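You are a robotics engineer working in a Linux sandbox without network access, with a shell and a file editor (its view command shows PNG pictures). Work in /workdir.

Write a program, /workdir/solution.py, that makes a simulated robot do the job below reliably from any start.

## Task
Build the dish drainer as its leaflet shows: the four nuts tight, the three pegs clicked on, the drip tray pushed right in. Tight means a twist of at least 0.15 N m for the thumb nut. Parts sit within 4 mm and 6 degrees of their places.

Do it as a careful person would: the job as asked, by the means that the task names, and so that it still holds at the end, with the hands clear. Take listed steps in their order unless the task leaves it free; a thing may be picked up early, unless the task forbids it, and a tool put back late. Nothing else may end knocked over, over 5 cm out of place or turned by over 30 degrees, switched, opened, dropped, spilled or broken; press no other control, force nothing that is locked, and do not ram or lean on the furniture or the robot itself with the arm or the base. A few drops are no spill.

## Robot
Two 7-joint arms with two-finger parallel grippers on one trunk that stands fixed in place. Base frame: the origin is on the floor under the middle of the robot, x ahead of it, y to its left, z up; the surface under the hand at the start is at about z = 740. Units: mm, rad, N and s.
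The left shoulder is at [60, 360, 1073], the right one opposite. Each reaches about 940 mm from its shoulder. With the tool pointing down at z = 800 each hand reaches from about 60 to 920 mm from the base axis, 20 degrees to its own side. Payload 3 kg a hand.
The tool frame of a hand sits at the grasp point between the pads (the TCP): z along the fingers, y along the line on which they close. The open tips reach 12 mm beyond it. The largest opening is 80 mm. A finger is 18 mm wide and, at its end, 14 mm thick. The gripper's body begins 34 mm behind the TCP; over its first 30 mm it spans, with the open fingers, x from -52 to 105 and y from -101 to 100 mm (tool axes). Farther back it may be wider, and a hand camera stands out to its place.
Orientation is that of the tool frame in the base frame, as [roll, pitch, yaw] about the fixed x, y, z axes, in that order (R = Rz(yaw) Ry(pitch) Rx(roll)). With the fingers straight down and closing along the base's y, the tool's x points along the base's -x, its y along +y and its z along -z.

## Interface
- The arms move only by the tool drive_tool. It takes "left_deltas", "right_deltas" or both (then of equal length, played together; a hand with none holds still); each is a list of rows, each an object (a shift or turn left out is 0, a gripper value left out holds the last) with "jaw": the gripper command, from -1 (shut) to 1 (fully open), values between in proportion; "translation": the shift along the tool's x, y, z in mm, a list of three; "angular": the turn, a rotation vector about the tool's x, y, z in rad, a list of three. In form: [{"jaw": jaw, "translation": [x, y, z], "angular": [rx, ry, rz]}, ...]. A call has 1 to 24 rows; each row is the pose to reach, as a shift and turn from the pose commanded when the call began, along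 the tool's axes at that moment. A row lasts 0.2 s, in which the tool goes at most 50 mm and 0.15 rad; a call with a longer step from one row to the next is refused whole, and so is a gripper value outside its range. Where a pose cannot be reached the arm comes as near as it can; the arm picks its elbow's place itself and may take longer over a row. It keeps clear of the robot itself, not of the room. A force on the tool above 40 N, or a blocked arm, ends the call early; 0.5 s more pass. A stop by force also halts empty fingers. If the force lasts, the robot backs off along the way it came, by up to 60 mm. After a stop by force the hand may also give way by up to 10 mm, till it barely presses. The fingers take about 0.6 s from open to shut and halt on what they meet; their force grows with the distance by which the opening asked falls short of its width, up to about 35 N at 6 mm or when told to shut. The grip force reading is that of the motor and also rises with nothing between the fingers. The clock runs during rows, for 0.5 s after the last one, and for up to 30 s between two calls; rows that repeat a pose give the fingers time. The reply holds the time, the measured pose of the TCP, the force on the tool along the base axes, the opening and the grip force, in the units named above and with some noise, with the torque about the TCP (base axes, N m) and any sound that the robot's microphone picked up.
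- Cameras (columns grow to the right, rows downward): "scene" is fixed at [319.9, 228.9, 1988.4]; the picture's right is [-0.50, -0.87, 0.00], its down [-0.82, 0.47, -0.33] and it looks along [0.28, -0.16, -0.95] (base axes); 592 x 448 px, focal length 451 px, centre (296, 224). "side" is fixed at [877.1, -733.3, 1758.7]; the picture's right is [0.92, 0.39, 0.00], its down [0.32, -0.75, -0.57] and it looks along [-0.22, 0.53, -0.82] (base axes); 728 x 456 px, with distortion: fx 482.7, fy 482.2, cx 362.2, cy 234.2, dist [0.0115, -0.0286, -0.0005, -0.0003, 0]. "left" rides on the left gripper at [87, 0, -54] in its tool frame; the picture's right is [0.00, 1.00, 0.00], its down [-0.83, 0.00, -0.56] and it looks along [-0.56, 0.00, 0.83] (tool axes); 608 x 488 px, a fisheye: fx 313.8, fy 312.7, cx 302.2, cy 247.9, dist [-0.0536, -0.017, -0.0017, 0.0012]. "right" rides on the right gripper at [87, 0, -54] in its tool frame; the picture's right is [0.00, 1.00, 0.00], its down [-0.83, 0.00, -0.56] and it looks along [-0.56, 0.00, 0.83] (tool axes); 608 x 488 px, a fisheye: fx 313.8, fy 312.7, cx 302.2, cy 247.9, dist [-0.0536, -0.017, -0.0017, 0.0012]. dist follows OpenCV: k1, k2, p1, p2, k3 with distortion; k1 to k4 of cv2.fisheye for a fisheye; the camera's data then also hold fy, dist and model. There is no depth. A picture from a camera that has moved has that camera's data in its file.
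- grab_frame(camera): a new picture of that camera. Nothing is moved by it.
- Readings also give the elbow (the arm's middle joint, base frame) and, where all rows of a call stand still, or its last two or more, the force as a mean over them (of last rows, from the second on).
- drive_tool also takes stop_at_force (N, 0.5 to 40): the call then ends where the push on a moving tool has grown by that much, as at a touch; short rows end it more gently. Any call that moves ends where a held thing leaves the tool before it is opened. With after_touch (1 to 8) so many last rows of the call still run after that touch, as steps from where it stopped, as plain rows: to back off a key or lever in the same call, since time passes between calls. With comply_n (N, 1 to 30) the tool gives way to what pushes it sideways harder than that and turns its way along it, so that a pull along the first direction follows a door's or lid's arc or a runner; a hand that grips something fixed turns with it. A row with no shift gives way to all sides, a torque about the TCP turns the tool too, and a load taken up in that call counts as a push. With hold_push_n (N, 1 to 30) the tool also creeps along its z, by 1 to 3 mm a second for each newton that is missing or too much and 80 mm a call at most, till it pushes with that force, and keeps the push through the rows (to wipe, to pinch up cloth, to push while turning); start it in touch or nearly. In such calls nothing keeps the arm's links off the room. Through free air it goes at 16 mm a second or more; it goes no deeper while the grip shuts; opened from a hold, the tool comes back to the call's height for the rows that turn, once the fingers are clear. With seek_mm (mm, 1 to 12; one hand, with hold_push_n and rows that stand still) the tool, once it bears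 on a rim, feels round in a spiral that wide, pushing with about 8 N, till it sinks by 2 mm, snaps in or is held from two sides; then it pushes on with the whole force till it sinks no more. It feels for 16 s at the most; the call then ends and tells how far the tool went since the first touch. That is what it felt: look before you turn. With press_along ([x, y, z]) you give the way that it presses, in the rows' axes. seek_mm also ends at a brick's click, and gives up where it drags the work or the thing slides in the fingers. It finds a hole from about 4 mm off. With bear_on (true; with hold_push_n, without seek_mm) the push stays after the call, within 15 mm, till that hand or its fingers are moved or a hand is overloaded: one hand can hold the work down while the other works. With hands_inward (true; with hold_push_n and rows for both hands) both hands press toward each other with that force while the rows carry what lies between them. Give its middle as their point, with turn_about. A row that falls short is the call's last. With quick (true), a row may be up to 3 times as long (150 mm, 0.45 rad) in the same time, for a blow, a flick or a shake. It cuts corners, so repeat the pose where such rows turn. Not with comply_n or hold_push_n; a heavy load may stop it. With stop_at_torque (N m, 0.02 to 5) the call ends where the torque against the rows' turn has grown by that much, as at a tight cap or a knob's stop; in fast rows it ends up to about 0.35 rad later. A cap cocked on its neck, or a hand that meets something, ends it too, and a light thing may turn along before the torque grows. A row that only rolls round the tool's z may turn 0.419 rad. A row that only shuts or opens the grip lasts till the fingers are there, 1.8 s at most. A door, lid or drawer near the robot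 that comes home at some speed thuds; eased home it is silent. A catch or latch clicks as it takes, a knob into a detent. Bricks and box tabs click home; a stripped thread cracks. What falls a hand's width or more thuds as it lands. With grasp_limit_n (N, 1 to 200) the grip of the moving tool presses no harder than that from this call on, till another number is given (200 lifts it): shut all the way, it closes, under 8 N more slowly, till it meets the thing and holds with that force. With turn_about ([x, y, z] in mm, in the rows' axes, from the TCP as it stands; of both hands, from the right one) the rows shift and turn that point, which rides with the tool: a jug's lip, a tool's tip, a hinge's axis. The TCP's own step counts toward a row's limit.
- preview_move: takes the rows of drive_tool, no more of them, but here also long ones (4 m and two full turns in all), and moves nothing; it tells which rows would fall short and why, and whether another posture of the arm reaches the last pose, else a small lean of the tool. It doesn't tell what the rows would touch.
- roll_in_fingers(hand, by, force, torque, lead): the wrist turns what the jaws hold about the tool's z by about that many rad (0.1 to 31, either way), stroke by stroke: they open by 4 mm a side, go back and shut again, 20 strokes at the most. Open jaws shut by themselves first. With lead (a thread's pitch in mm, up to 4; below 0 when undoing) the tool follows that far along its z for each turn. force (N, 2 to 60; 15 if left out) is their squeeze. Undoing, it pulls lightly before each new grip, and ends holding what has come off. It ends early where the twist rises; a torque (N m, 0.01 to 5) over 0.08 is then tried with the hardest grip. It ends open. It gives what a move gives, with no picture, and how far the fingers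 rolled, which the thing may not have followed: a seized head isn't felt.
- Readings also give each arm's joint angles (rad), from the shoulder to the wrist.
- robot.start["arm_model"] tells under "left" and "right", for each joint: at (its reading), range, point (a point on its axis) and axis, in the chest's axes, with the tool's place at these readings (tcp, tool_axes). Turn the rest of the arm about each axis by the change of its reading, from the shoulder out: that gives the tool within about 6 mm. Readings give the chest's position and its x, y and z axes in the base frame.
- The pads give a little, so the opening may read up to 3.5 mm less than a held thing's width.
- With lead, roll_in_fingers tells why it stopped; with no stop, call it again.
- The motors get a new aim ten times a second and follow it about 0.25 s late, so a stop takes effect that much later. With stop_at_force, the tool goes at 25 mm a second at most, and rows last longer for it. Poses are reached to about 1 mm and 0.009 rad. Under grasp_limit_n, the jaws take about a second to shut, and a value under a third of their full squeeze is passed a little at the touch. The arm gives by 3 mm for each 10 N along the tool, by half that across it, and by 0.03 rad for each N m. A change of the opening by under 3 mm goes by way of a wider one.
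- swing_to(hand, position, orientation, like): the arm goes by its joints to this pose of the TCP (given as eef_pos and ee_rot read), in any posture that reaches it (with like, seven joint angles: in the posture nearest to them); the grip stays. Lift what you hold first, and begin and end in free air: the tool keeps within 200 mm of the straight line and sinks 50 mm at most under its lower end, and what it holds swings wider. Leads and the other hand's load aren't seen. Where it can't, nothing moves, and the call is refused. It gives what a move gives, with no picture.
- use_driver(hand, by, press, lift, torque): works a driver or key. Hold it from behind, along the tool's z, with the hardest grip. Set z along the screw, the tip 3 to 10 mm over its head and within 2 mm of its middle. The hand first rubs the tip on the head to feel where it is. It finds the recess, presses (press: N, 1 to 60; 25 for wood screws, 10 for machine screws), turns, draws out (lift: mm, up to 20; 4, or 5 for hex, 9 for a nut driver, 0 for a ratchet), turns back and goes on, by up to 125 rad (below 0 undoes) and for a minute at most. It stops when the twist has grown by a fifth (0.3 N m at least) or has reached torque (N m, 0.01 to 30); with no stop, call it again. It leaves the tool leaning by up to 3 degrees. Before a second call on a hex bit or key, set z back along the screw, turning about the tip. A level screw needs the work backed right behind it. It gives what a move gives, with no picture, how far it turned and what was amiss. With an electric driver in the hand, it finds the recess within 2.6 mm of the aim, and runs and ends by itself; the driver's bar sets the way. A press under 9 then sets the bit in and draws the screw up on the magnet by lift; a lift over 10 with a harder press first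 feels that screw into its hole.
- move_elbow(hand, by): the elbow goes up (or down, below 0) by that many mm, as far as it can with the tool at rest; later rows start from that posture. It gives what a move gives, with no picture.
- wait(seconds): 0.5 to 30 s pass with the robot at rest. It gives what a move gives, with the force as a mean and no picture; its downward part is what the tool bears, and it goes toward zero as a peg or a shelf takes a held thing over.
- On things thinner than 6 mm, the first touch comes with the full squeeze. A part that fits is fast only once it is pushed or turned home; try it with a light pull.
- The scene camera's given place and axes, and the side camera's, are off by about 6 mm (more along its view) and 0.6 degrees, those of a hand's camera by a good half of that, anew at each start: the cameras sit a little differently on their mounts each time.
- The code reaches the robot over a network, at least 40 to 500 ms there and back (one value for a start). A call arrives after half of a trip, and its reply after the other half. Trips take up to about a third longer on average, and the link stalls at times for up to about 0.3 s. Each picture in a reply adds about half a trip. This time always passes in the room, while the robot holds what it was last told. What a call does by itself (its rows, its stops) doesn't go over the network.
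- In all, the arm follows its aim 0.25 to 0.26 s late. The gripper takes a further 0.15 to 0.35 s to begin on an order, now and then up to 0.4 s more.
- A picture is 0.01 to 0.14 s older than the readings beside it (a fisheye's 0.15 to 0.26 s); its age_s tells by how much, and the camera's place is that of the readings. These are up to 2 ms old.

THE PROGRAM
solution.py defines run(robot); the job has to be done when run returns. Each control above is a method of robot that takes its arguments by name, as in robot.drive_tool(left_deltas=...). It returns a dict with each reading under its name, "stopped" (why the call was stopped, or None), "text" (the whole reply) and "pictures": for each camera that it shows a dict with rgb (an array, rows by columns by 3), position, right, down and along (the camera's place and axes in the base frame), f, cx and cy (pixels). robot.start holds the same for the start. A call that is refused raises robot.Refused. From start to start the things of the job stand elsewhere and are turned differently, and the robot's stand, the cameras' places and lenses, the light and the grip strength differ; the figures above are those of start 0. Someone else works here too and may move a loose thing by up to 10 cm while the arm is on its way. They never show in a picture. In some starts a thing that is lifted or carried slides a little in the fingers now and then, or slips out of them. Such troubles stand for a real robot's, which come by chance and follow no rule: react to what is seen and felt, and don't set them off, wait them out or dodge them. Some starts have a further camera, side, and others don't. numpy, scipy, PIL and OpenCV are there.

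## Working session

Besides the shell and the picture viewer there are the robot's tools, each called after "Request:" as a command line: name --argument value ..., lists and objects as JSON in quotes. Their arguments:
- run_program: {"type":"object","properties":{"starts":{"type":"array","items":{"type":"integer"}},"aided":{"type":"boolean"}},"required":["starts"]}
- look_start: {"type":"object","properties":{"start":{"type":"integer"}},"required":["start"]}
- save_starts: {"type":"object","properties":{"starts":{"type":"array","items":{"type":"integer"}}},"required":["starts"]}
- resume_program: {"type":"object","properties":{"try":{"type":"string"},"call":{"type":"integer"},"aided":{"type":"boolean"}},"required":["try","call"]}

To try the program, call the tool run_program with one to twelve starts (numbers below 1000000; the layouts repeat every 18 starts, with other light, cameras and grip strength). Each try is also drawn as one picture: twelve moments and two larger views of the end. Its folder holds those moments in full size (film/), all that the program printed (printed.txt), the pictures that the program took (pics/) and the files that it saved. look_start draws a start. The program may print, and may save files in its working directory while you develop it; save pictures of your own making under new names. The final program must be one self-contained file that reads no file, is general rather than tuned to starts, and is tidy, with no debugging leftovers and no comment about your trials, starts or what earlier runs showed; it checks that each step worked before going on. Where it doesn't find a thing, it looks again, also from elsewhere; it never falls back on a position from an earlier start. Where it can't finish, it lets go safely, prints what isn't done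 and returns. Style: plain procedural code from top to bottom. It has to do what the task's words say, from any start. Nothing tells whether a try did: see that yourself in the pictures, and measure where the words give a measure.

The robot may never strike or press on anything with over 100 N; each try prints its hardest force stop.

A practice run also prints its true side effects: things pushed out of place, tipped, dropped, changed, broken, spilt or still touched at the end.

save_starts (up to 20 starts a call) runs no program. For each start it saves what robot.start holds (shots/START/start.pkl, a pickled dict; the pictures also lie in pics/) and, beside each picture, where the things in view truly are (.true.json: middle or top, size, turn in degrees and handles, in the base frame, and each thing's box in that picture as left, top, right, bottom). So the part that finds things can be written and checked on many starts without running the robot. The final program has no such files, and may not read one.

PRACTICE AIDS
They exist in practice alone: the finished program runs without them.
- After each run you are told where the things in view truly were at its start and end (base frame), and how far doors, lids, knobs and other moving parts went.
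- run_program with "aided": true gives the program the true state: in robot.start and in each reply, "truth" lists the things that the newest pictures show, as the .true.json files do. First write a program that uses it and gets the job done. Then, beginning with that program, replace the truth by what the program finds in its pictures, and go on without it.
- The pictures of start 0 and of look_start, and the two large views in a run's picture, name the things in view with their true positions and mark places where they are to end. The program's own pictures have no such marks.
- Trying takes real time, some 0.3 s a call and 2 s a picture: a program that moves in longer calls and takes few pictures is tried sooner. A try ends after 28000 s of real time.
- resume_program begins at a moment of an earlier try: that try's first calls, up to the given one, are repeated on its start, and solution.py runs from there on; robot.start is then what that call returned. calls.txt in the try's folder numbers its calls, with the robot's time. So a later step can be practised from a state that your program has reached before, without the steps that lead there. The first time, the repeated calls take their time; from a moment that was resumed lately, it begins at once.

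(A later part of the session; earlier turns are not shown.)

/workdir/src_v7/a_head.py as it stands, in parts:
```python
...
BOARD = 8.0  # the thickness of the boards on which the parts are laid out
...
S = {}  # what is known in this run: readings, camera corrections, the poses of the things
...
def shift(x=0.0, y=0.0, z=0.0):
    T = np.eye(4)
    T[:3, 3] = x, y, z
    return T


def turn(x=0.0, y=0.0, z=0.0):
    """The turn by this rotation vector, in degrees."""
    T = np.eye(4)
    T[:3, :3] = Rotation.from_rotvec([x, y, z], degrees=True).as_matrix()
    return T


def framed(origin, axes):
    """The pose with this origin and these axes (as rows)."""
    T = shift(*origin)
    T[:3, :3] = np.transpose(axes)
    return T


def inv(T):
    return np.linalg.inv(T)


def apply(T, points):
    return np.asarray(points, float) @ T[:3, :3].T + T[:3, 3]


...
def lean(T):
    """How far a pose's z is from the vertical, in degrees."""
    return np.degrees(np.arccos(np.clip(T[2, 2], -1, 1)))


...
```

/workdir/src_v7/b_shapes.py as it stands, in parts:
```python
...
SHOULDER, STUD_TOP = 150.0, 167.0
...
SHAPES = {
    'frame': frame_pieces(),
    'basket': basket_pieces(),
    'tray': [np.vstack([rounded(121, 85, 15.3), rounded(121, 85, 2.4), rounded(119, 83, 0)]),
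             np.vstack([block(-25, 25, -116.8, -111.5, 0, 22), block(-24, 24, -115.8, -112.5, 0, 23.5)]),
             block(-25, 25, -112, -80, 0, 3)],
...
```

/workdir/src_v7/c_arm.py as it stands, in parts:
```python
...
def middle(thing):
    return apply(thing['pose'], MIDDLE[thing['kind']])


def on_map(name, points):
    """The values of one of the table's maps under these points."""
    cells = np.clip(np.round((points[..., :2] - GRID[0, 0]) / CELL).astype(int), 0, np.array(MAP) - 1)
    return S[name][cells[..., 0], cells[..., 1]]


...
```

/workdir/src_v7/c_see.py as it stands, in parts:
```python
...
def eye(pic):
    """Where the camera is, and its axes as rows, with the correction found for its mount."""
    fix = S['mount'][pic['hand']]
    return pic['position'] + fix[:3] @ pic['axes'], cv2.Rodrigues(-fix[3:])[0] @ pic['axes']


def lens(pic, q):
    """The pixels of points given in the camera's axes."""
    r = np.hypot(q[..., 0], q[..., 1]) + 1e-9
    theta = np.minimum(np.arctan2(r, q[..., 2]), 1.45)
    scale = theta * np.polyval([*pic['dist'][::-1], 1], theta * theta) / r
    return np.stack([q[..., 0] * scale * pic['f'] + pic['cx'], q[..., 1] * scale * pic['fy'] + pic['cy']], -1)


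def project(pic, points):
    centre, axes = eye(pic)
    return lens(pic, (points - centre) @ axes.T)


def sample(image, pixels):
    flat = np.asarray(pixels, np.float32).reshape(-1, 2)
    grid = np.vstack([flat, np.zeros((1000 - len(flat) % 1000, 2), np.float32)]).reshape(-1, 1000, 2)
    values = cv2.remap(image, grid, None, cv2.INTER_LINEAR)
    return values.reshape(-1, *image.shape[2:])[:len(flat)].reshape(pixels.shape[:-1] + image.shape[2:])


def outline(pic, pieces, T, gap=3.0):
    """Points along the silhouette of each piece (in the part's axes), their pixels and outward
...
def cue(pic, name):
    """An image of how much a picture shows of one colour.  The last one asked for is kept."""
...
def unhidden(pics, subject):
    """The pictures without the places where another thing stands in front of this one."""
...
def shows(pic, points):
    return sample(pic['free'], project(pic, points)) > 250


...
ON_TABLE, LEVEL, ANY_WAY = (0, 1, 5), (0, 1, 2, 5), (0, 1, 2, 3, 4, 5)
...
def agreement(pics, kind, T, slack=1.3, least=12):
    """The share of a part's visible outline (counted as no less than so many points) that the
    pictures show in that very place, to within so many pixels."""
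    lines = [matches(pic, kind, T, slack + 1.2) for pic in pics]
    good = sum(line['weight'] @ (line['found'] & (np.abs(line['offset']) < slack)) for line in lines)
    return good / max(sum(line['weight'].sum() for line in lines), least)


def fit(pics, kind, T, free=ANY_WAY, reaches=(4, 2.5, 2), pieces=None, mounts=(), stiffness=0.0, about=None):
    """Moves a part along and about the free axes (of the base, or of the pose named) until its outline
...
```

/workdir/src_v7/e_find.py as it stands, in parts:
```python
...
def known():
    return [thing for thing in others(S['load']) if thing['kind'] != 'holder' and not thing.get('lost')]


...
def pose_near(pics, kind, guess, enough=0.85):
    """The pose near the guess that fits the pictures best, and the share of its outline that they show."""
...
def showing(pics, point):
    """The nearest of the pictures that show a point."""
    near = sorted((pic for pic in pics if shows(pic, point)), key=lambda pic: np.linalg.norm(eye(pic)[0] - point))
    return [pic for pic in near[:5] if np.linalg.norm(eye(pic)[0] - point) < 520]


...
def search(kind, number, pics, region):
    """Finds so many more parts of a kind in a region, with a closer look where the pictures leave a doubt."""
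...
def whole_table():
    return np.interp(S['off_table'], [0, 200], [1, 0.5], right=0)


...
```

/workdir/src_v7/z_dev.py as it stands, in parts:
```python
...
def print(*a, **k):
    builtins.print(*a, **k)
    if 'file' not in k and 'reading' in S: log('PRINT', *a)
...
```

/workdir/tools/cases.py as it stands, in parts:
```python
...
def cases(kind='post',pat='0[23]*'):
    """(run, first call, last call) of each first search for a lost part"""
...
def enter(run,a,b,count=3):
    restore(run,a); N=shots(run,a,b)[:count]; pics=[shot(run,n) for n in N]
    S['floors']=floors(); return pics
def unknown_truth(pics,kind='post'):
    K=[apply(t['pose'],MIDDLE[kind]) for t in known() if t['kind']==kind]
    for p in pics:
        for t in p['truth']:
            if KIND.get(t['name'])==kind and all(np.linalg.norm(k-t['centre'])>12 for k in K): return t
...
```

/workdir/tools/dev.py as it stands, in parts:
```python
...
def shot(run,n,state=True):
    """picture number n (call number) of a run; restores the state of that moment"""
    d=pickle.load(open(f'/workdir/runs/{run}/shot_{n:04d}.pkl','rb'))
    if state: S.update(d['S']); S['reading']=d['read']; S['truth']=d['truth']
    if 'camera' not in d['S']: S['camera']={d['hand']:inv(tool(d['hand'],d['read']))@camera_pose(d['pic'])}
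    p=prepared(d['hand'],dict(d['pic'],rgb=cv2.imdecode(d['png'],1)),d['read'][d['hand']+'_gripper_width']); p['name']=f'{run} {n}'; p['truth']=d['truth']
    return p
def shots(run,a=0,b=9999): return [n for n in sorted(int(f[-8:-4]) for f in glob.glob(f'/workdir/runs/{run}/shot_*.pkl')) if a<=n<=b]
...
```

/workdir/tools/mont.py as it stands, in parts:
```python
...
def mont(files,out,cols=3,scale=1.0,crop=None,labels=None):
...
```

```bash
cd /workdir; cat > /tmp/det.py <<'EOF'
import sys; sys.path.insert(0,'/workdir/tools')
from cases import *

def straight_edges(pic):
    """The long straight edges in a picture that are not those of a known thing, as the rays to their two ends."""
    rays = np.dstack([*np.meshgrid(np.arange(-400, 400), np.arange(-320, 260)), np.full((580, 800), pic['f'])])
    view = np.uint8(np.clip(190 * sample(cue(pic, 'any'), lens(pic, rays)), 0, 255))
    found = [cv2.createLineSegmentDetector().detect(plane)[0] for plane in cv2.split(view)[::2]]
    ends = np.vstack([np.zeros((0, 1, 4))] + [lines for lines in found if lines is not None]).reshape(-1, 2, 2)
    ends = ends[np.linalg.norm(ends[:, 0] - ends[:, 1], axis=1) > 22] @ np.eye(2, 3) + rays[0, 0]
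    unknown = pic['free'].copy()
    for thing in known():
        for pixel in outline(pic, SHAPES[thing['kind']], thing['pose'])[0]['pixel']:
            cv2.circle(unknown, np.round(pixel).astype(int), 3, 0, -1)
    ends = ends[sample(unknown, lens(pic, np.linspace(ends[:, 0], ends[:, 1], 20))).mean(0) > 100] @ eye(pic)[1]
    return ends / np.linalg.norm(ends, axis=2, keepdims=True)

def show(pic, E):
    im=cv2.resize((255*(pic['rgb']/255.)**0.75).astype(np.uint8),None,fx=1,fy=1)
    for e in E:
        px=project(pic,eye(pic)[0]+100*np.linspace(e[0],e[1],10))
        cv2.polylines(im,[np.round(px*16).astype(np.int32)],False,(255,0,0),1,cv2.LINE_AA,4)
    return np.ascontiguousarray(im[::-1,::-1])
if __name__=='__main__':
    ims=[]
    for c in [('034_start2000', 268, 340),('034_start2006', 264, 346),('034_start2010', 257, 9999)]:
        for p in enter(*c):
            t0=time.time(); E=straight_edges(p); print(len(E),time.time()-t0); ims.append(show(p,E))
    mont(ims,'view/lean.png',3)
EOF
python3 /tmp/det.py
```

```text
152 0.12977886199951172
182 0.09571146965026855
153 0.09456849098205566
184 0.09544062614440918
199 0.09184598922729492
168 0.09325623512268066
189 0.10119867324829102
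209 0.09077715873718262
162 0.08654093742370605
```

View /workdir/view/lean.png

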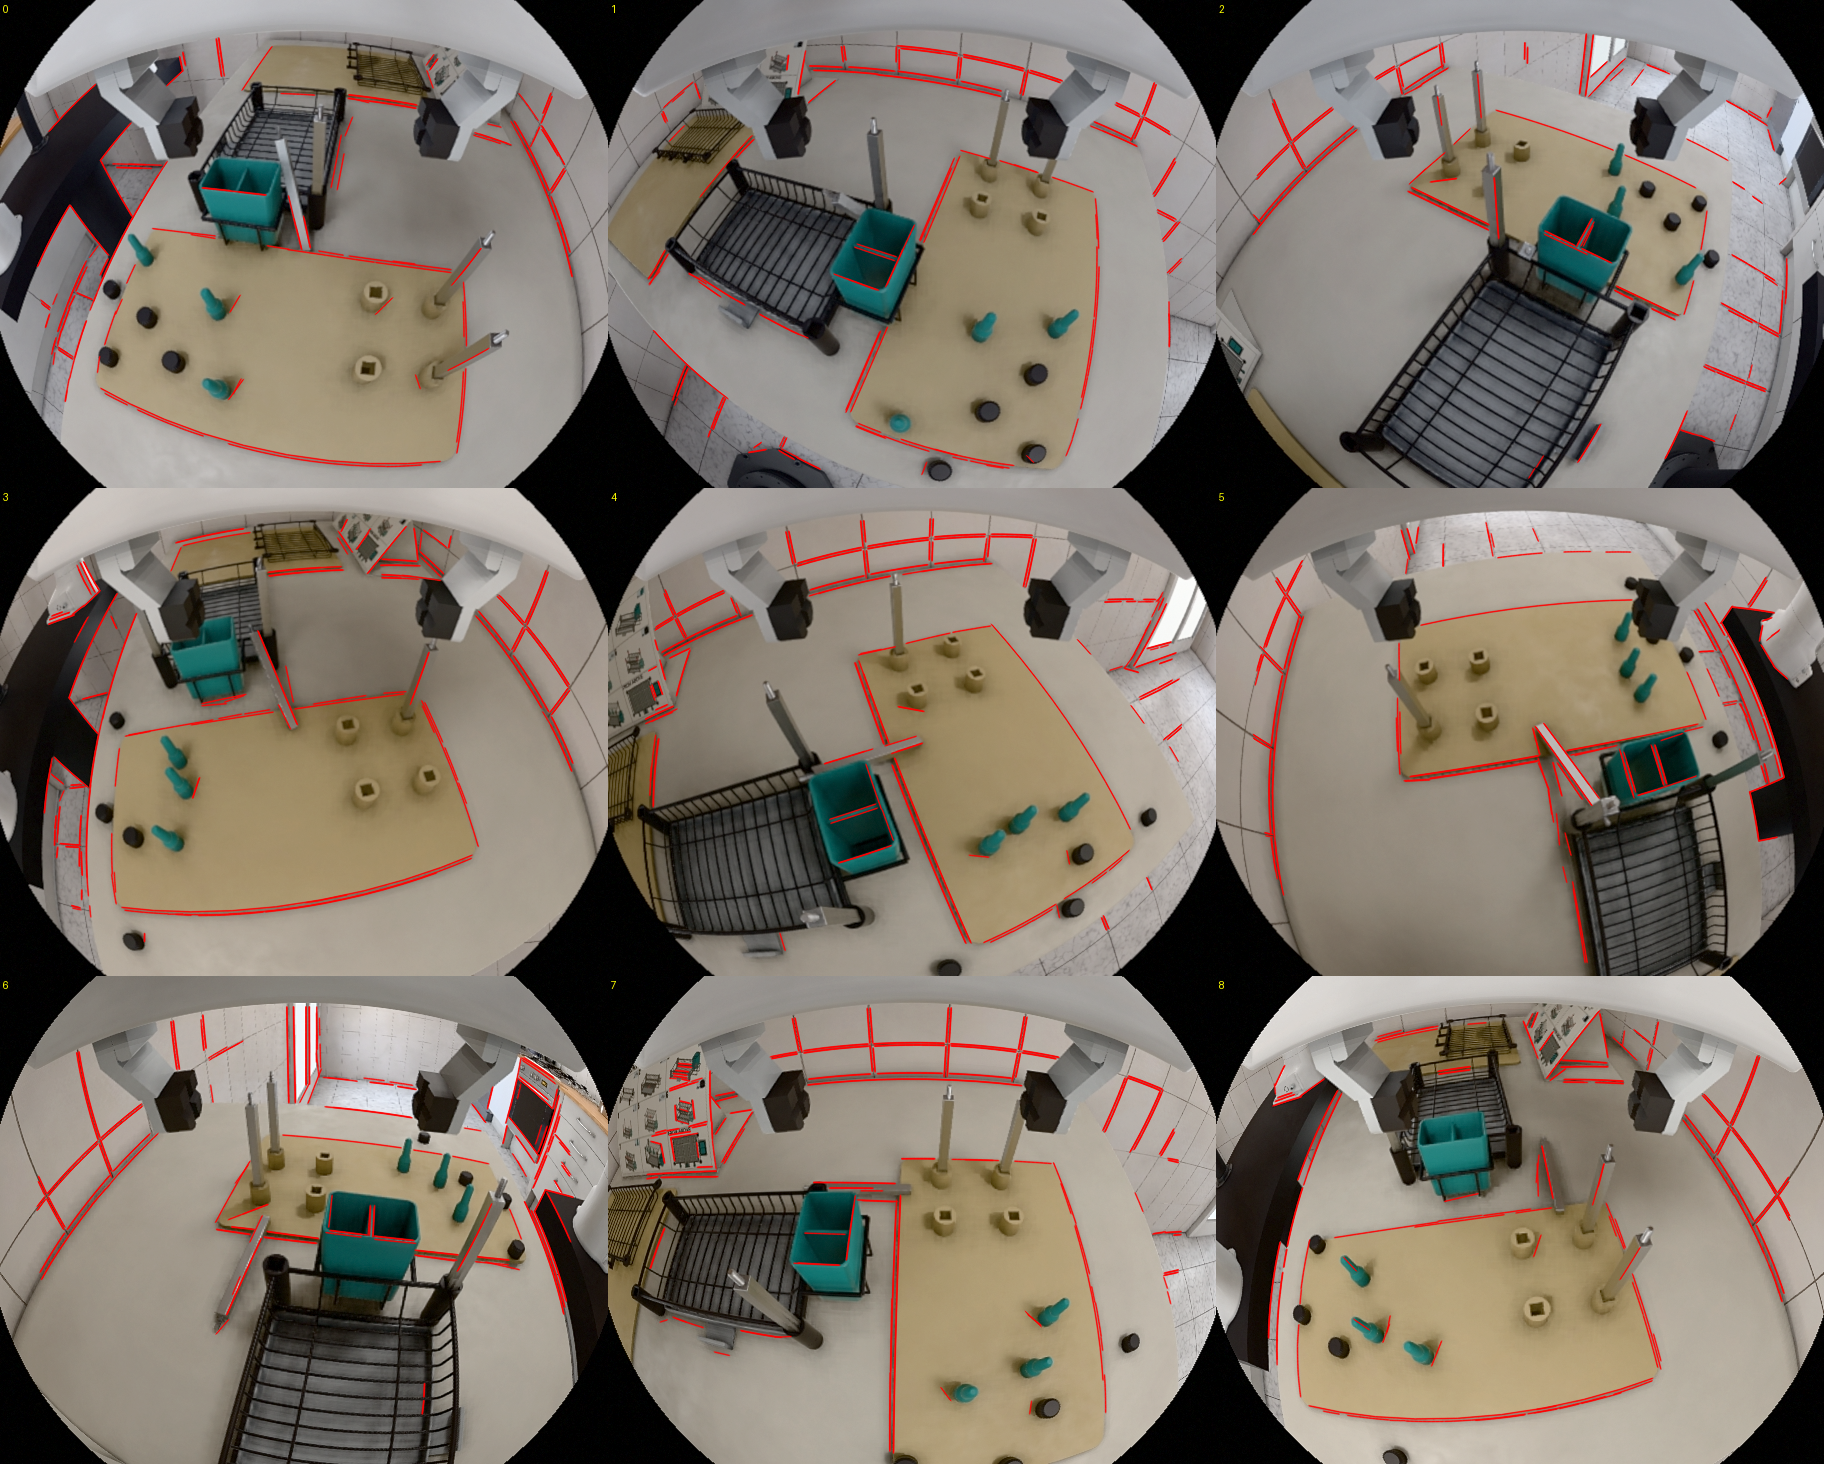

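```bash
cd /workdir; cat > /tmp/det.py <<'EOF'
import sys; sys.path.insert(0,'/workdir/tools')
from cases import *
from itertools import combinations
def unit(v):
    return np.asarray(v, float) / np.linalg.norm(v, axis=-1, keepdims=True)

def straight_edges(pic):
    """The straight edges over the table that belong to no board or known thing, as the rays to their two ends."""
    centre, axes = eye(pic)
    rays = np.dstack([*np.meshgrid(np.arange(-400, 400), np.arange(-320, 260)), np.full((580, 800), pic['f'])])
    view = np.uint8(np.clip(190 * sample(cue(pic, 'any'), lens(pic, rays)), 0, 255))
    found = [cv2.createLineSegmentDetector().detect(plane)[0] for plane in cv2.split(view)[::2]]
    ends = np.vstack([np.zeros((0, 1, 4))] + [lines for lines in found if lines is not None]).reshape(-1, 2, 2)
    ends = unit((ends[np.linalg.norm(ends[:, 0] - ends[:, 1], axis=1) > 18] @ np.eye(2, 3) + rays[0, 0]) @ axes)
    hidden = np.max([outline(pic, SHAPES[thing['kind']], thing['pose'], 8)[1] for thing in known() if thing['kind'] != 'tray'], 0)
    points = np.linspace(ends[:, 0], ends[:, 1], 20)
    points = centre + points * (S['table'] + BOARD / 2 - centre[2]) / np.minimum(points[..., 2:], -0.01)
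    unknown = shows(dict(pic, free=pic['free'] & ~cv2.dilate(hidden, np.ones((3, 3), np.uint8))), points)
    unknown &= np.abs(on_map('off_boards', points)) > 8
    return ends[(unknown.mean(0) > 0.4) & (on_map('off_table', points).min(0) < 200) & (ends[..., 2].min(1) < -0.4)]

def passing(centre, ends, points, ways):
    """Where the rays to the ends of each edge pass each of these lines: how far along it, and how far aside."""
    normals = np.cross(ways[:, None, None], ends)
    out = (centre - points)[:, None, None]
    return np.sum(np.cross(out, ends) * normals, -1) / np.sum(normals ** 2, -1), np.sum(out * unit(normals), -1)

def bars(pics, region):
    """Poses for a post, lying or leaning, along the lines in space on which the edges of several pictures agree."""
    seen = [(eye(pic)[0], straight_edges(pic)) for pic in pics]
    lines = []
    for (a, A), (b, B) in combinations(seen, 2):
        normals = np.cross(B[:, 0], B[:, 1])
        far = (normals @ (b - a))[:, None, None] / np.einsum('nk,mek->nme', normals, A)
        lines.append((a + far[..., None] * A).reshape(-1, 2, 3))
    lines = np.vstack(lines)
    heights, length = lines[..., 2] - S['table'], np.linalg.norm(lines[:, 0] - lines[:, 1], axis=1)
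    lines = lines[(heights.min(1) > -5) & (heights.max(1) < 200) & (length < 160) & (length > 25) ]
    points, ways = lines.mean(1), unit(lines[:, 0] - lines[:, 1])
    support, sums = [], []
    for centre, ends in seen:
        along, aside = passing(centre, ends, points, ways)
        span = np.ptp(along, axis=2)
        span *= (np.abs(aside).max(2) < 16) & (np.ptp(aside, axis=2) < 1 + 0.04 * span) & (np.abs(along).max(2) < 130) & (span < 165)
        support.append(span.sum(1)); sums.append((span * along.mean(2)).sum(1))
    points = points + ways * (np.sum(sums, 0) / np.sum(support, 0))[:, None]
    S['region'] = region
    score = np.sqrt(np.minimum(support, 400)).sum(0) * on_map('region', points)
    S['n'] = [len(e) for c, e in seen], len(lines)
    while score.max(initial=0) > 0:
        k = score.argmax()
        way = ways[k] * np.sign(ways[k, 2]); side = unit(np.cross([0, 0, 1], way))
        S['score'] = score[k]
        yield framed(points[k] - SHOULDER / 2 * way, [np.cross(side, way), side, way])
        score[(np.linalg.norm(points - points[k], axis=1) < 30) & (np.abs(ways @ way) > 0.97)] = 0

def one(c):
    pics=enter(*c,int(sys.argv[1])); t=unknown_truth(pics)
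    if not t or t['centre'][2]<700: return
    t0=time.time(); out=[]
    for T in islice(bars(pics,whole_table()),4):
        d=apply(inv(T),t['centre']); ok=np.hypot(*d[:2])<16 and abs(lean(T)-min(t['tilt'],180-t['tilt']))<10
        out.append('%s %.0f (%.0f %.0f %.0f)'%('HIT' if ok else '-',S['score'],np.hypot(*d[:2]),d[2]-75,lean(T)))
    print(c[:2],t['tilt'],S['n'],'%.1fs'%(time.time()-t0),*out,flush=True)
if __name__=='__main__':
    for c in cases(): one(c)
EOF
python3 /tmp/det.py 3
```

```text
('027_start18', 180) 0 ([127, 136, 124], 6610) 1.7s - 49 (818 172 14) - 47 (888 -72 1) - 47 (373 724 84) - 46 (898 25 3)
('028_start24', 282) 0 ([153, 112, 100], 7137) 1.6s - 60 (157 -68 86) - 59 (159 -29 86) - 54 (313 -109 87) - 48 (93 -4 67)
('029_start37', 278) 0 ([258, 163, 126], 12781) 4.0s - 60 (105 106 89) - 60 (105 53 89) - 57 (114 -17 90) HIT 54 (8 5 1)
('029_start40', 285) 0 ([123, 102, 93], 5349) 1.1s - 50 (165 115 86) - 50 (175 57 89) - 49 (185 95 89) - 48 (158 149 85)
('029_start51', 392) 7 ([183, 142, 136], 5983) 1.7s - 60 (408 328 90) - 60 (402 -314 90) - 53 (310 577 89) - 52 (428 -210 67)
('030_start54', 335) 90 ([225, 178, 142], 15986) 5.0s HIT 60 (9 7 90) - 60 (87 -48 86) - 60 (55 8 89) - 60 (86 16 87)
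('031_start57', 282) 90 ([163, 226, 105], 15375) 4.5s HIT 60 (6 -4 90) - 55 (27 3 90) - 53 (115 2 79) - 51 (116 31 78)
('031_start59', 278) 90 ([153, 115, 158], 9355) 2.2s HIT 60 (7 10 89) - 51 (35 -4 88) - 46 (56 42 88) - 45 (170 81 88)
('031_start60', 300) 90 ([142, 161, 240], 18982) 6.3s - 60 (84 -27 86) HIT 60 (9 -7 90) - 60 (101 -51 90) - 53 (54 -24 82)
('031_start64', 349) 90 ([178, 184, 180], 14845) 4.8s HIT 60 (9 6 90) - 60 (103 -19 88) - 58 (116 25 89) - 55 (138 19 88)
('032_start59', 337) 90 ([53, 199, 141], 5859) 1.3s HIT 60 (8 9 89) - 55 (70 -53 63) - 54 (120 -54 58) - 54 (77 -25 87)
('034_start2000', 268) 35 ([116, 123, 111], 4895) 1.0s - 43 (516 115 89) - 43 (531 -69 86) - 42 (505 0 84) - 42 (475 -131 89)
('034_start2000', 485) 35 ([222, 260, 154], 10409) 4.2s - 60 (243 -601 90) - 60 (300 -547 82) - 59 (195 588 86) - 59 (412 -513 77)
('034_start2001', 283) 90 ([108, 114, 143], 5701) 1.6s HIT 60 (13 7 89) - 56 (19 -8 90) - 52 (236 463 88) - 52 (466 185 87)
('034_start2001', 420) 90 ([146, 96, 167], 7813) 2.3s HIT 60 (13 -7 90) - 60 (30 -4 89) - 54 (71 -5 80) - 53 (172 136 89)
('034_start2002', 300) 94 ([65, 62, 94], 2461) 0.5s HIT 60 (2 -14 88) - 52 (286 -53 90) - 47 (18 -8 86) - 44 (233 27 61)
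('034_start2002', 446) 90 ([57, 100, 87], 1904) 0.4s HIT 60 (11 9 89) HIT 47 (15 23 87) - 43 (157 -71 88) - 40 (40 0 89)
('034_start2002', 512) 87 ([80, 65, 49], 1490) 0.3s HIT 60 (9 8 85) - 40 (78 2 86) - 36 (391 -47 90) - 36 (9 -34 42)
('034_start2003', 229) 90 ([83, 99, 101], 4308) 0.8s HIT 60 (8 8 89) - 57 (35 5 89) - 55 (193 121 90) - 51 (183 76 89)
('034_start2003', 408) 0 ([102, 87, 98], 3415) 0.7s - 40 (412 323 87) - 40 (363 315 85) - 39 (491 -161 83) - 38 (400 -210 88)
('034_start2004', 240) 64 ([84, 104, 99], 4763) 0.9s - 54 (455 -58 89) - 49 (405 -40 90) - 45 (423 91 89) HIT 43 (5 25 67)
('034_start2005', 244) 90 ([83, 44, 119], 2454) 0.5s HIT 60 (10 6 90) - 60 (25 -6 89) - 40 (51 3 82) - 39 (351 306 79)
('034_start2005', 325) 90 ([92, 125, 96], 2929) 0.6s - 60 (18 -6 89) HIT 60 (16 -12 89) - 39 (455 -227 90) - 39 (432 206 67)
('034_start2005', 445) 90 ([54, 116, 70], 1623) 0.4s HIT 60 (6 9 90) - 46 (26 -35 76) - 42 (27 -7 69) - 40 (79 -53 14)
('034_start2005', 487) 90 ([82, 54, 76], 2503) 0.5s HIT 60 (14 -9 90) - 60 (20 -7 89) - 40 (47 -20 90) - 38 (352 353 72)
('034_start2005', 528) 0 ([65, 53, 104], 2027) 0.4s HIT 54 (9 -34 0) HIT 40 (11 -2 1) - 35 (409 290 34) - 35 (389 269 35)
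('034_start2006', 264) 65 ([102, 63, 85], 2096) 0.5s HIT 56 (13 21 65) - 55 (16 10 63) - 44 (204 71 78) - 44 (201 192 90)
('034_start2007', 275) 36 ([64, 57, 52], 1386) 0.3s HIT 57 (14 16 36) HIT 57 (11 -2 33) - 40 (447 -179 85) - 36 (286 158 81)
('034_start2008', 331) 0 ([46, 56, 58], 1143) 0.3s HIT 56 (11 -3 2) HIT 40 (13 -24 0) - 34 (7 -23 15) - 33 (37 37 22)
('034_start2008', 428) 90 ([65, 78, 55], 1855) 0.4s HIT 60 (6 8 89) - 57 (26 9 88) HIT 46 (15 -24 86) - 40 (50 -25 87)
('034_start2009', 279) 0 ([45, 65, 81], 1624) 0.4s HIT 54 (6 6 2) - 33 (215 -440 89) - 32 (34 -13 16) - 31 (231 208 54)
('034_start2009', 369) 93 ([74, 66, 82], 1976) 0.4s HIT 60 (12 -16 87) - 60 (25 -15 84) - 50 (279 30 88) - 42 (267 26 49)
('034_start2009', 488) 90 ([107, 169, 243], 8643) 2.9s HIT 60 (10 3 90) - 60 (77 -73 55) - 60 (20 -9 89) - 58 (102 114 88)
('034_start2010', 196) 0 ([95, 113, 124], 3885) 0.9s HIT 59 (10 7 1) - 39 (239 198 62) - 38 (241 179 48) - 37 (548 -159 89)
('034_start2010', 257) 93 ([69, 107, 64], 2777) 0.5s HIT 56 (7 -1 82) - 56 (316 8 89) - 55 (24 -5 84) - 54 (315 38 89)
('034_start2011', 272) 0 ([54, 41, 66], 972) 0.3s HIT 45 (9 23 1) - 40 (365 404 73) - 40 (325 454 77) - 40 (233 430 73)
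('034_start2011', 322) 90 ([57, 81, 90], 2802) 0.6s - 60 (25 12 87) - 60 (16 -10 89) - 44 (58 -4 90) - 43 (262 25 28)
('034_start2011', 391) 90 ([54, 84, 115], 2247) 0.5s HIT 60 (9 16 89) - 56 (38 35 89) - 40 (245 -7 37) - 40 (174 -95 64)
```

```bash
cd /workdir; python3 - <<'EOF'
import sys; sys.path.insert(0,'tools')
s=open('/tmp/det.py').read()
a=s.index('def passing('); b=s.index('def one(')
s=s[:a]+'''def passing(centre, ends, points, ways):
    """Where the rays to the ends of each edge pass each of these lines: how far along it, and how far aside."""
    rays, out = ends.transpose(1, 2, 0), centre - points
    slant = 1 - (ways @ rays) ** 2
    along = (np.sum(out * ways, 1, keepdims=True) - (ways @ rays) * (out @ rays)) / slant
    return along, np.cross(out, ways) @ rays / np.sqrt(slant)

def bars(pics, region):
    """Poses for a post, lying or leaning, along the lines in space on which the edges of several pictures agree."""
    seen = [(eye(pic)[0], straight_edges(pic)) for pic in pics[-8:]]
    lines = []
    for (a, A), (b, B) in combinations(seen, 2):
        across, planes = unit(np.cross(A[:, 0], A[:, 1])), unit(np.cross(B[:, 0], B[:, 1]))
        for first, second in ((7, 7), (7, -7), (-7, 7), (-7, -7)):
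            start = a + first * across
            far = ((b - start) @ planes.T + second)[:, None] / (A @ planes.T)
            ends = (start[:, None, None] + far[..., None] * A[:, :, None]).transpose(0, 2, 1, 3)
            overlap = np.sum(unit(ends.mean(2) - b) * unit(B.mean(1)), 2) > np.sum(B[:, 0] * B[:, 1], 1) - 0.005
            lines.append(ends[overlap])
    lines = np.vstack(lines)
    S['region'] = region
    heights, length = lines[..., 2] - S['table'], np.linalg.norm(lines[:, 0] - lines[:, 1], axis=1)
    lines = lines[(heights.min(1) > 0) & (heights.max(1) < 200) & (length < 160) & (on_map('region', lines).min(1) > 0)]
    points, ways = lines.mean(1), unit(lines[:, 0] - lines[:, 1])
    support, sums = [], []
    for centre, ends in seen:
        along, aside = passing(centre, ends, points, ways)
        span = np.ptp(along, axis=0)
        span *= (np.abs(along).max(0) < 130) & (span < 165)
        for side in (-7, 7):
            fitting = span * (np.abs(aside - side).max(0) < 3)
            support.append(fitting.sum(1)); sums.append((fitting * along.mean(0)).sum(1))
    points = points + ways * (np.sum(sums, 0) / (np.sum(support, 0) + 1))[:, None]
    score = np.sqrt(np.minimum(support, 200)).sum(0) * on_map('region', points)
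    S['n'] = [len(e) for c, e in seen], len(lines)
    while score.max(initial=0) > 0:
        k = score.argmax()
        way = ways[k] * np.sign(ways[k, 2]); side = unit(np.cross([0, 0, 1], way))
        S['score'] = score[k]
        yield framed(points[k] - SHOULDER / 2 * way, [np.cross(side, way), side, way])
        score[(np.linalg.norm(np.cross(points - points[k], way), axis=1) < 20) & (np.abs(ways @ way) > 0.97)] = 0

'''+s[b:]
s=s.replace(".min(0) < 200) & (ends",".min(0) < 60) & (ends")
open('/tmp/det.py','w').write(s)
EOF
python3 /tmp/det.py 3 > /tmp/d3.txt & python3 /tmp/det.py 7 > /tmp/d7.txt; wait; cat /tmp/d3.txt; grep -v '\[[0-9]*, [0-9]*, [0-9]*\]' /tmp/d7.txt
```

```text
('027_start18', 180) 0 ([20, 17, 23], 587) 0.4s - 36 (393 -550 89) - 35 (413 -520 89) - 32 (474 -507 67) - 30 (663 -516 36)
('028_start24', 282) 0 ([91, 86, 84], 6360) 0.4s HIT 53 (2 -6 1) - 49 (324 -98 89) - 46 (93 36 4) - 44 (164 -19 83)
('029_start37', 278) 0 ([55, 71, 56], 3208) 0.4s HIT 76 (1 9 0) - 53 (73 91 90) - 52 (101 -113 90) - 49 (95 -55 85)
('029_start40', 285) 0 ([86, 53, 74], 3323) 0.4s - 66 (169 95 90) - 47 (177 86 89) - 45 (153 47 90) HIT 41 (2 -21 1)
('029_start51', 392) 7 ([123, 76, 68], 4391) 0.4s - 79 (400 331 90) - 68 (396 313 90) - 66 (415 -218 73) - 61 (424 -235 73)
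('030_start54', 335) 90 ([58, 100, 70], 5938) 0.4s HIT 81 (4 9 89) - 64 (88 -55 87) - 64 (66 26 89) - 63 (21 6 89)
('031_start57', 282) 90 ([61, 78, 61], 4721) 0.4s HIT 84 (6 -7 89) - 53 (27 -10 87) - 50 (122 13 78) - 50 (135 20 90)
('031_start59', 278) 90 ([79, 55, 87], 4777) 0.3s HIT 85 (4 -13 90) - 55 (54 -23 62) - 55 (25 -9 89) - 54 (82 -70 49)
('031_start60', 300) 90 ([67, 67, 70], 6971) 0.4s - 73 (85 -41 85) HIT 65 (6 -5 90) - 57 (18 -10 90) - 51 (50 -19 82)
('031_start64', 349) 90 ([81, 41, 77], 5644) 0.3s HIT 83 (4 -9 90) - 64 (93 7 90) - 53 (135 33 88) - 52 (128 -25 86)
('032_start59', 337) 90 ([53, 88, 70], 5668) 0.3s HIT 80 (5 -9 89) - 65 (84 34 90) - 63 (69 11 89) - 58 (64 -55 65)
('034_start2000', 268) 35 ([52, 43, 40], 1052) 0.3s - 33 (157 145 86) - 33 (162 -127 37) - 33 (159 113 84) - 31 (159 -103 25)
('034_start2000', 485) 35 ([118, 67, 46], 3867) 0.3s - 75 (361 -576 82) - 62 (553 -251 54) - 60 (253 588 88) - 59 (162 630 75)
('034_start2001', 283) 90 ([65, 82, 81], 3604) 0.3s HIT 66 (6 5 89) - 47 (245 457 90) - 42 (28 15 90) - 40 (495 -132 86)
('034_start2001', 420) 90 ([68, 75, 64], 3203) 0.3s HIT 84 (1 -8 90) - 70 (23 -8 89) - 57 (47 -4 90) - 47 (63 -39 82)
('034_start2002', 300) 94 ([55, 51, 49], 2449) 0.3s HIT 71 (9 -12 86) HIT 51 (16 -22 87) - 47 (30 -15 86) - 37 (84 -113 14)
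('034_start2002', 446) 90 ([32, 22, 43], 2209) 0.3s HIT 75 (6 1 89) - 47 (18 2 89) - 41 (21 12 86) - 41 (38 -2 88)
('034_start2002', 512) 87 ([33, 36, 33], 1231) 0.3s HIT 80 (4 9 88) - 54 (25 1 88) - 48 (15 2 73) - 43 (3 -25 42)
('034_start2003', 229) 90 ([66, 71, 46], 3121) 0.3s HIT 80 (7 8 90) - 53 (31 1 90) - 48 (24 -279 89) - 45 (181 225 90)
('034_start2003', 408) 0 ([76, 65, 47], 3191) 0.3s - 41 (230 170 59) - 39 (435 302 89) - 37 (216 -113 88) - 32 (201 -110 89)
('034_start2004', 240) 64 ([61, 72, 67], 3264) 0.3s - 52 (19 22 67) - 51 (177 -161 86) HIT 46 (3 17 64) - 42 (165 -155 86)
('034_start2005', 244) 90 ([49, 30, 47], 1401) 0.3s HIT 82 (3 7 90) - 68 (26 -6 89) - 40 (22 -10 89) - 39 (46 -7 89)
('034_start2005', 325) 90 ([83, 52, 44], 3013) 0.3s HIT 77 (4 -10 90) - 53 (28 -19 89) - 47 (18 -13 89) - 37 (23 4 88)
('034_start2005', 445) 90 ([40, 69, 54], 1746) 0.2s HIT 78 (7 -9 88) - 62 (29 -25 88) - 58 (20 3 79) - 48 (24 7 62)
('034_start2005', 487) 90 ([54, 35, 41], 1887) 0.3s HIT 82 (4 -10 90) - 68 (24 -18 87) - 46 (44 11 86) - 43 (209 144 90)
('034_start2005', 528) 0 ([28, 32, 38], 1083) 0.3s HIT 57 (1 -10 0) - 38 (8 -14 23) - 35 (21 -37 24) - 28 (22 13 1)
('034_start2006', 264) 65 ([45, 42, 44], 1054) 0.3s HIT 69 (2 14 66) - 55 (34 12 86) - 43 (30 20 65) - 39 (29 0 64)
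('034_start2007', 275) 36 ([39, 39, 28], 1928) 0.3s HIT 76 (1 2 36) - 48 (27 21 36) - 42 (24 -15 36) - 37 (42 -37 33)
('034_start2008', 331) 0 ([26, 45, 29], 1126) 0.2s HIT 78 (1 -11 0) - 42 (22 -2 1) - 41 (6 -14 16) - 37 (44 10 33)
('034_start2008', 428) 90 ([36, 41, 42], 1155) 0.3s HIT 77 (8 -5 89) - 50 (33 -16 88) HIT 49 (15 -2 89) - 43 (18 -12 89)
('034_start2009', 279) 0 ([33, 52, 41], 1484) 0.3s HIT 73 (2 2 0) - 38 (37 -13 16) - 36 (46 -7 29) - 31 (53 -11 52)
('034_start2009', 369) 93 ([51, 49, 60], 1981) 0.3s HIT 81 (5 -11 87) - 65 (25 -16 87) - 54 (12 -1 74) - 47 (51 -41 77)
('034_start2009', 488) 90 ([93, 75, 88], 11211) 0.5s HIT 83 (7 -9 89) - 73 (70 -67 56) - 64 (98 -123 90) - 56 (94 -94 57)
('034_start2010', 196) 0 ([47, 68, 80], 2543) 0.3s HIT 83 (1 5 1) - 56 (22 6 0) - 44 (48 21 35) - 35 (45 4 33)
('034_start2010', 257) 93 ([56, 62, 54], 3647) 0.3s HIT 57 (3 0 86) - 48 (316 -35 90) - 41 (220 -182 84) - 40 (36 -29 80)
('034_start2011', 272) 0 ([32, 29, 33], 945) 0.2s HIT 63 (2 19 1) - 28 (368 402 73) - 28 (336 378 73) - 26 (342 329 76)
('034_start2011', 322) 90 ([50, 59, 63], 1637) 0.3s HIT 84 (3 -11 88) - 57 (45 13 87) - 57 (27 21 88) - 42 (22 -15 90)
('034_start2011', 391) 90 ([54, 64, 75], 3755) 0.3s HIT 81 (6 15 90) - 68 (24 -27 88) - 58 (34 -24 90) - 51 (41 -44 84)
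('027_start18', 180) 0 ([20, 17, 23, 35, 41, 16, 34], 4886) 0.8s - 80 (413 -528 89) - 77 (381 601 76) - 72 (393 -554 89) - 63 (460 -601 74)
('028_start24', 282) 0 ([91, 86, 84, 102, 89, 54, 46], 30527) 2.2s - 108 (323 77 90) HIT 97 (2 -15 0) - 78 (288 45 87) - 74 (91 39 5)
('029_start51', 392) 7 ([123, 76, 68, 126, 153, 94, 120], 44199) 4.0s - 182 (400 334 90) - 125 (213 -286 89) - 125 (396 323 90) - 98 (380 326 71)
('030_start54', 335) 90 ([58, 100, 70, 89, 73, 72, 61], 29740) 1.8s HIT 185 (2 9 90) - 134 (22 6 89) - 119 (46 6 90) - 104 (78 -6 90)
('031_start59', 278) 90 ([79, 55, 87, 71, 87], 15735) 0.8s HIT 141 (4 -11 90) - 87 (31 -7 89) - 86 (53 34 87) - 74 (52 50 86)
('031_start60', 300) 90 ([67, 67, 70, 96, 62], 18811) 1.1s HIT 122 (4 5 89) - 93 (21 10 90) - 82 (46 10 88) - 74 (105 65 85)
('032_start59', 337) 90 ([53, 88, 70, 81, 65, 70, 78], 28602) 1.7s HIT 178 (6 8 90) - 116 (98 -12 90) - 89 (25 -2 90) - 88 (64 -9 61)
('034_start2000', 268) 35 ([52, 43, 40, 66, 100, 64, 84], 10377) 0.9s HIT 77 (14 41 39) HIT 67 (9 24 39) - 66 (293 142 87) - 66 (391 157 89)
('034_start2000', 485) 35 ([118, 67, 46, 65, 40, 65, 70], 23649) 1.5s - 168 (251 650 87) - 153 (262 630 90) - 142 (407 -572 79) - 132 (158 664 77)
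('034_start2001', 283) 90 ([65, 82, 81, 83, 74], 11193) 0.7s HIT 127 (4 1 90) - 91 (30 13 89) - 71 (18 -9 88) - 71 (19 0 90)
('034_start2002', 300) 94 ([55, 51, 49, 61, 111, 52, 74], 25694) 1.5s HIT 174 (5 -11 87) HIT 108 (16 -20 87) - 103 (25 -10 87) - 94 (213 -191 87)
('034_start2002', 446) 90 ([32, 22, 43, 70], 3812) 0.3s HIT 101 (6 9 89) - 91 (16 1 90) - 68 (42 -3 88) - 61 (18 1 89)
('034_start2003', 229) 90 ([66, 71, 46, 62, 77, 41, 53], 14985) 1.2s HIT 169 (3 10 90) - 114 (21 3 89) - 97 (21 4 88) - 85 (41 3 89)
('034_start2004', 240) 64 ([61, 72, 67, 71, 61, 21, 67], 14817) 1.1s HIT 144 (3 27 64) - 109 (18 23 65) - 107 (37 23 88) - 92 (23 27 65)
('034_start2005', 244) 90 ([49, 30, 47, 78, 111, 48, 28], 14826) 1.3s HIT 191 (5 9 90) - 138 (26 -9 89) - 96 (54 8 84) - 95 (23 -10 88)
('034_start2005', 325) 90 ([83, 52, 44, 81, 58, 30], 13581) 1.0s HIT 160 (6 -8 89) - 115 (16 -6 86) - 107 (27 -12 90) - 91 (47 -7 85)
('034_start2005', 445) 90 ([40, 69, 54, 62], 3312) 0.5s HIT 106 (5 -5 89) - 91 (29 -13 89) - 76 (20 -4 79) - 73 (23 -13 70)
('034_start2006', 264) 65 ([45, 42, 44, 63, 79, 81, 79], 14657) 1.4s HIT 169 (5 9 66) - 113 (32 17 84) - 97 (51 0 84) HIT 93 (15 17 64)
('034_start2007', 275) 36 ([39, 39, 28, 53, 67, 54, 56], 11017) 1.0s HIT 125 (0 5 36) - 85 (26 22 36) - 72 (21 -6 36) - 68 (17 -7 46)
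('034_start2008', 428) 90 ([36, 41, 42, 65, 78, 72, 34], 12448) 1.1s HIT 145 (4 4 89) - 96 (24 -9 88) - 73 (501 -147 90) - 70 (46 -18 89)
('034_start2009', 369) 93 ([51, 49, 60, 62, 87], 6806) 0.6s HIT 137 (6 -10 86) HIT 115 (15 -20 86) - 99 (26 -15 86) - 78 (43 -36 79)
('034_start2009', 488) 90 ([93, 75, 88, 74, 82, 50, 74], 40458) 2.7s HIT 159 (7 -8 89) - 116 (26 -4 89) - 98 (55 -8 88) - 92 (114 -112 89)
('034_start2010', 257) 93 ([56, 62, 54, 116, 65, 34, 40], 15405) 1.3s HIT 131 (5 1 86) - 96 (18 -1 83) - 85 (33 -14 88) - 75 (22 -16 64)
('034_start2011', 391) 90 ([54, 64, 75, 46], 6102) 0.5s HIT 101 (8 -15 89) - 93 (31 22 90) - 76 (50 23 89) - 74 (74 38 89)
```

```bash
cd /workdir; cat > /tmp/det2.py <<'EOF'
from det import *
REVERSED = shift(z=SHOULDER) @ turn(x=180)
def fallen_pose_near(pics, T):
    """The pose of a post that lies or leans, either way round."""
    rolls = (0,) if abs(lean(T) - 90) < 10 else (0, 30, 60)
    across = [shift(x, y) @ turn(z=roll) for x, y in ((0, 0), (5, 0), (-5, 0), (0, 5), (0, -5)) for roll in rolls]
    along = [shift(z=z) @ flip for z in (0, -12, 12, -24, 24) for flip in (shift(), REVERSED)]
    for changes in (across, along, across):
        poses = [fit(pics, 'post', T @ change, ANY_WAY, (7, 4, 3, 2, 2), stiffness=ST, about=T @ shift(z=SHOULDER / 2)) for change in changes]
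        T = max(poses, key=lambda T: agreement(pics, 'post', T))
    return T, agreement(pics, 'post', T)
ST=np.array([0,0,0,0,0,2.])
def err(T,t):
    d=apply(inv(T),t['centre'])-[0,0,83.5]; roll=np.degrees(np.arcsin(min(abs(T[2,0]),abs(T[2,1]))/max(np.hypot(*T[2,:2]),1e-6)))
    return '(%4.1f %5.1f L%4.0f r%2.0f)'%(np.hypot(*d[:2]),d[2],lean(T)-t['tilt'],roll)
def one(c):
    pics=enter(*c,int(sys.argv[1])); t=unknown_truth(pics)
    if not t or t['centre'][2]<700 or t['tilt']<20: return
    t0=time.time(); out=[]; best=(0,None)
    for T in islice(bars(pics,whole_table()),3):
        th={'kind':'post','pose':T}; near=unhidden(showing(pics,middle(th)),th)
        if len(near)<2: continue
        T,s=fallen_pose_near(near,T); out.append('%.2f'%s+err(T,t)); best=max(best,(s,T),key=lambda x:x[0])
    txt=''
    L=[l for l in open(f'/workdir/runs/{c[0]}/dev.log') if re.match(r' *[\d.]+ #\d+',l) and int(re.search(r'#(\d+)',l).group(1))>=c[2]]
    if L and 'found' in L[0]:
        th={'kind':'post','pose':best[1]}; P=unhidden([shot(c[0],n,False) for n in shots(c[0],c[2]+1)[:2]],th)
        T,s=fallen_pose_near(P,best[1]); T2,s2=pose_near(P,'post',best[1]); txt='| close %.2f%s old %.2f%s'%(s,err(T,t),s2,err(T2,t))
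    print(c[0][-4:],c[1],t['tilt'],'%.0fs'%(time.time()-t0),*out,txt,flush=True)
if __name__=='__main__':
    import multiprocessing as mp
    mp.Pool(2).map(one,cases(),1)
EOF
cd /tmp; python3 /tmp/det2.py 3;  python3 /tmp/det2.py 7 | grep -E '^(2000|2004|2006|2007|2010)'
```

```text
rt54 335 90 2s 0.92( 0.5  -1.1 L  -0 r 1) 0.62(100.2 -77.4 L  -2 r 0) 0.43(64.1  23.5 L  -4 r 0) 
rt57 282 90 3s 0.88( 0.7  -2.1 L  -0 r 0) 0.89( 0.8  -1.5 L  -1 r 1) 0.40(120.5  -5.6 L -12 r 0) | close 0.80( 2.0 -18.6 L   1 r 0) old 0.79( 1.9  -1.5 L  -1 r 1)
rt59 278 90 3s 0.19( 5.5   1.0 L  -0 r 0) 0.51(55.3  13.6 L  29 r30) 0.75(11.2   3.9 L   0 r 0) | close 0.57(11.7   5.5 L   1 r 1) old 0.50(11.6   1.8 L   0 r 0)
rt60 300 90 3s 0.51(77.1 -80.2 L  -5 r 0) 0.55( 1.0  -3.1 L  -1 r 2) 0.52(16.8 -11.0 L   0 r 0) | close 0.91( 0.2  -0.8 L   0 r 2) old 0.73( 0.2  -5.1 L  -0 r 1)
rt59 337 90 2s 0.70( 4.7   3.2 L   0 r 0) 0.63(91.4  56.7 L   3 r 0) 0.54(73.9  12.0 L  -4 r 0) | close 0.82( 0.7   0.6 L  -0 r 1) old 0.81( 0.7   0.6 L  -0 r 0)
rt64 349 90 3s 0.86( 1.4  -1.2 L  -0 r 1) 0.36(93.7   1.5 L  -4 r 0) 0.62(154.4 -65.6 L   0 r 0) | close 0.84( 1.3  -0.1 L  -1 r 1) old 0.84( 1.3  -0.1 L  -1 r 1)
2000 268 35 2s 0.61(150.9 132.3 L  49 r 0) 0.53(161.3  99.7 L 106 r29) 0.64(150.9 -102.3 L  59 r 1) 
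2000 485 35 2s 0.84(272.4 -609.6 L  55 r 0) 0.57(542.3 229.6 L  93 r30) 0.92(260.9 -613.7 L  56 r 0) 
2001 283 90 2s 0.90( 0.7   0.7 L   0 r 1) 0.90( 0.7   0.7 L   0 r 1) | close 0.84( 0.3  -0.2 L  -0 r 3) old 0.74( 0.3   2.4 L   0 r 2)
2001 420 90 2s 0.91( 2.2   0.6 L  -1 r 1) 0.91( 2.2   0.5 L  -1 r 1) 0.91( 2.3   0.5 L  -1 r 0) | close 0.87( 0.4   0.1 L  -0 r 4) old 0.86( 0.3   0.1 L  -0 r 3)
2002 446 90 2s 0.80( 0.2  -0.8 L   0 r 1) 0.52( 9.7  -1.2 L  -0 r 0) 0.79( 0.3  -0.9 L   0 r 0) | close 0.88( 0.4  -0.4 L  -0 r 3) old 0.84( 0.4  -0.5 L  -0 r 3)
2002 300 94 3s 0.59( 9.9  21.1 L   0 r 0) 0.71(17.7   0.5 L  -1 r 1) 0.63(10.0  22.2 L   1 r 1) | close 0.61(13.7  -0.7 L   0 r 1) old 0.55(10.8  -0.5 L  -5 r 1)
2003 229 90 2s 0.83( 0.8  -0.4 L  -1 r 1) 0.81( 0.7  -0.3 L  -1 r 1) 0.66(130.5 -254.0 L -21 r 3) 
2002 512 87 3s 0.90( 1.5  -0.1 L  -1 r 1) 0.89( 2.4   0.1 L  -0 r 0) 0.87( 2.2 -17.8 L   8 r 0) | close 0.68( 1.8  -0.4 L   3 r 1) old 0.76( 0.6  -0.5 L  -1 r 2)
2005 244 90 2s 0.83( 3.7  -0.9 L   3 r 0) 0.83( 3.7  -0.9 L   3 r 0) 0.81( 0.5  -1.5 L  -0 r 0) | close 0.90( 0.4  -0.2 L  -0 r 0) old 0.91( 0.4  -0.3 L  -0 r 0)
2004 240 64 3s 0.68(15.9  -0.5 L   0 r 0) 0.73(168.9 152.1 L  31 r 0) 0.88( 0.6  -0.5 L   0 r 0) 
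2005 325 90 2s 0.94( 0.6  -0.1 L  -0 r 1) 0.52(28.5 -21.6 L   0 r 0) 0.94( 0.6  -0.1 L  -0 r 1) | close 0.90( 0.4  -0.1 L  -0 r 0) old 0.89( 0.4  -0.0 L  -0 r 0)
2005 445 90 3s 0.92( 0.3   0.2 L  -0 r 2) 0.80( 5.4 -17.2 L   4 r 2) 0.77( 0.3 -20.6 L   1 r 1) | close 0.86( 0.8  -0.6 L   0 r 3) old 0.82( 0.8  -0.8 L   1 r 3)
2005 487 90 2s 0.79( 5.7  -2.4 L  -2 r 1) 0.80( 5.5  -2.4 L  -3 r 1) 0.50(41.8 -13.3 L  -2 r 1) | close 0.87( 0.4  -0.9 L  -0 r 1) old 0.87( 0.4  -0.9 L  -0 r 1)
2006 264 65 3s 0.83( 1.0   0.1 L  -0 r 1) 0.67(38.5 -12.5 L  28 r 0) 0.66(22.1  -8.1 L  52 r30) 
2007 275 36 4s 0.88( 0.5   0.1 L   0 r 1) 0.65(21.9  11.1 L  -3 r25) 0.47(24.7  -4.1 L 108 r 0) 
2008 428 90 3s 0.83( 1.6  -0.2 L  -0 r 1) 0.83( 1.4  -0.6 L   0 r 1) 0.83( 1.4  -0.6 L   0 r 1) | close 0.75( 1.1  -0.1 L  -0 r 1) old 0.75( 1.2   0.1 L  -0 r 2)
2009 369 93 3s 0.76( 5.4   0.4 L  -3 r 1) 0.76( 5.4   0.4 L  -3 r 1) 0.79( 5.1   0.6 L  -3 r30) | close 0.48( 4.4  -1.3 L   0 r30) old 0.54( 3.0   0.1 L  -2 r 1)
2009 488 90 3s 0.84( 0.1  -1.6 L   3 r 2) 0.50(76.4 -94.3 L -32 r28) 0.61(100.7  93.5 L  -0 r 0) | close 0.66( 4.6  11.3 L   1 r 2) old 0.74( 1.2  -1.5 L   0 r 2)
2010 257 93 1s 0.76( 0.5  -0.8 L   1 r 0) 0.52(316.7  46.1 L  -2 r 0) 1.00(206.0 -190.0 L  -9 r 0) 
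2011 391 90 2s 0.74( 7.7  -2.7 L   0 r 1) 0.74( 7.6  -2.7 L   0 r 1) 0.47(16.9   3.5 L  -0 r 1) | close 0.79( 1.2  -0.1 L  -0 r 6) old 0.77( 1.2  -0.1 L  -0 r 5)
2011 322 90 3s 0.92( 1.0   0.3 L  -0 r 2) 0.45(55.7  19.9 L  -0 r 0) 0.92( 1.0   0.3 L  -0 r 0) | close 0.72( 0.5  -0.4 L  -0 r 0) old 0.72( 0.5  -0.4 L  -0 r 0)
2000 268 35 6s 0.60(11.0  24.3 L  -0 r30) 0.79( 1.4  -0.1 L   0 r30) 0.19(270.2 164.9 L  46 r 1) 
2000 485 35 6s 0.62(372.3 -567.5 L  48 r 1) 0.68(272.9 -618.9 L  55 r 0) 0.72(286.6 -651.2 L  54 r29) 
2004 240 64 6s 0.91( 0.5  -0.9 L   0 r 1) 0.69(19.8  -1.0 L   1 r 1) 0.52(36.8 -13.2 L  34 r 1) 
2006 264 65 6s 0.90( 0.6   0.1 L   0 r 2) 0.51(43.6  12.8 L  25 r 0) 0.50(51.0 -21.1 L  43 r 0) 
2007 275 36 6s 0.92( 0.5   0.1 L   0 r 2) 0.91( 0.6  -0.7 L   1 r 1) 0.84( 0.5 -17.1 L 108 r 1) 
2010 257 93 4s 0.81( 0.9  -0.9 L   1 r 0) 0.81( 0.9  -0.9 L   1 r 0) 0.81( 0.7  -0.9 L   1 r 0) 
```

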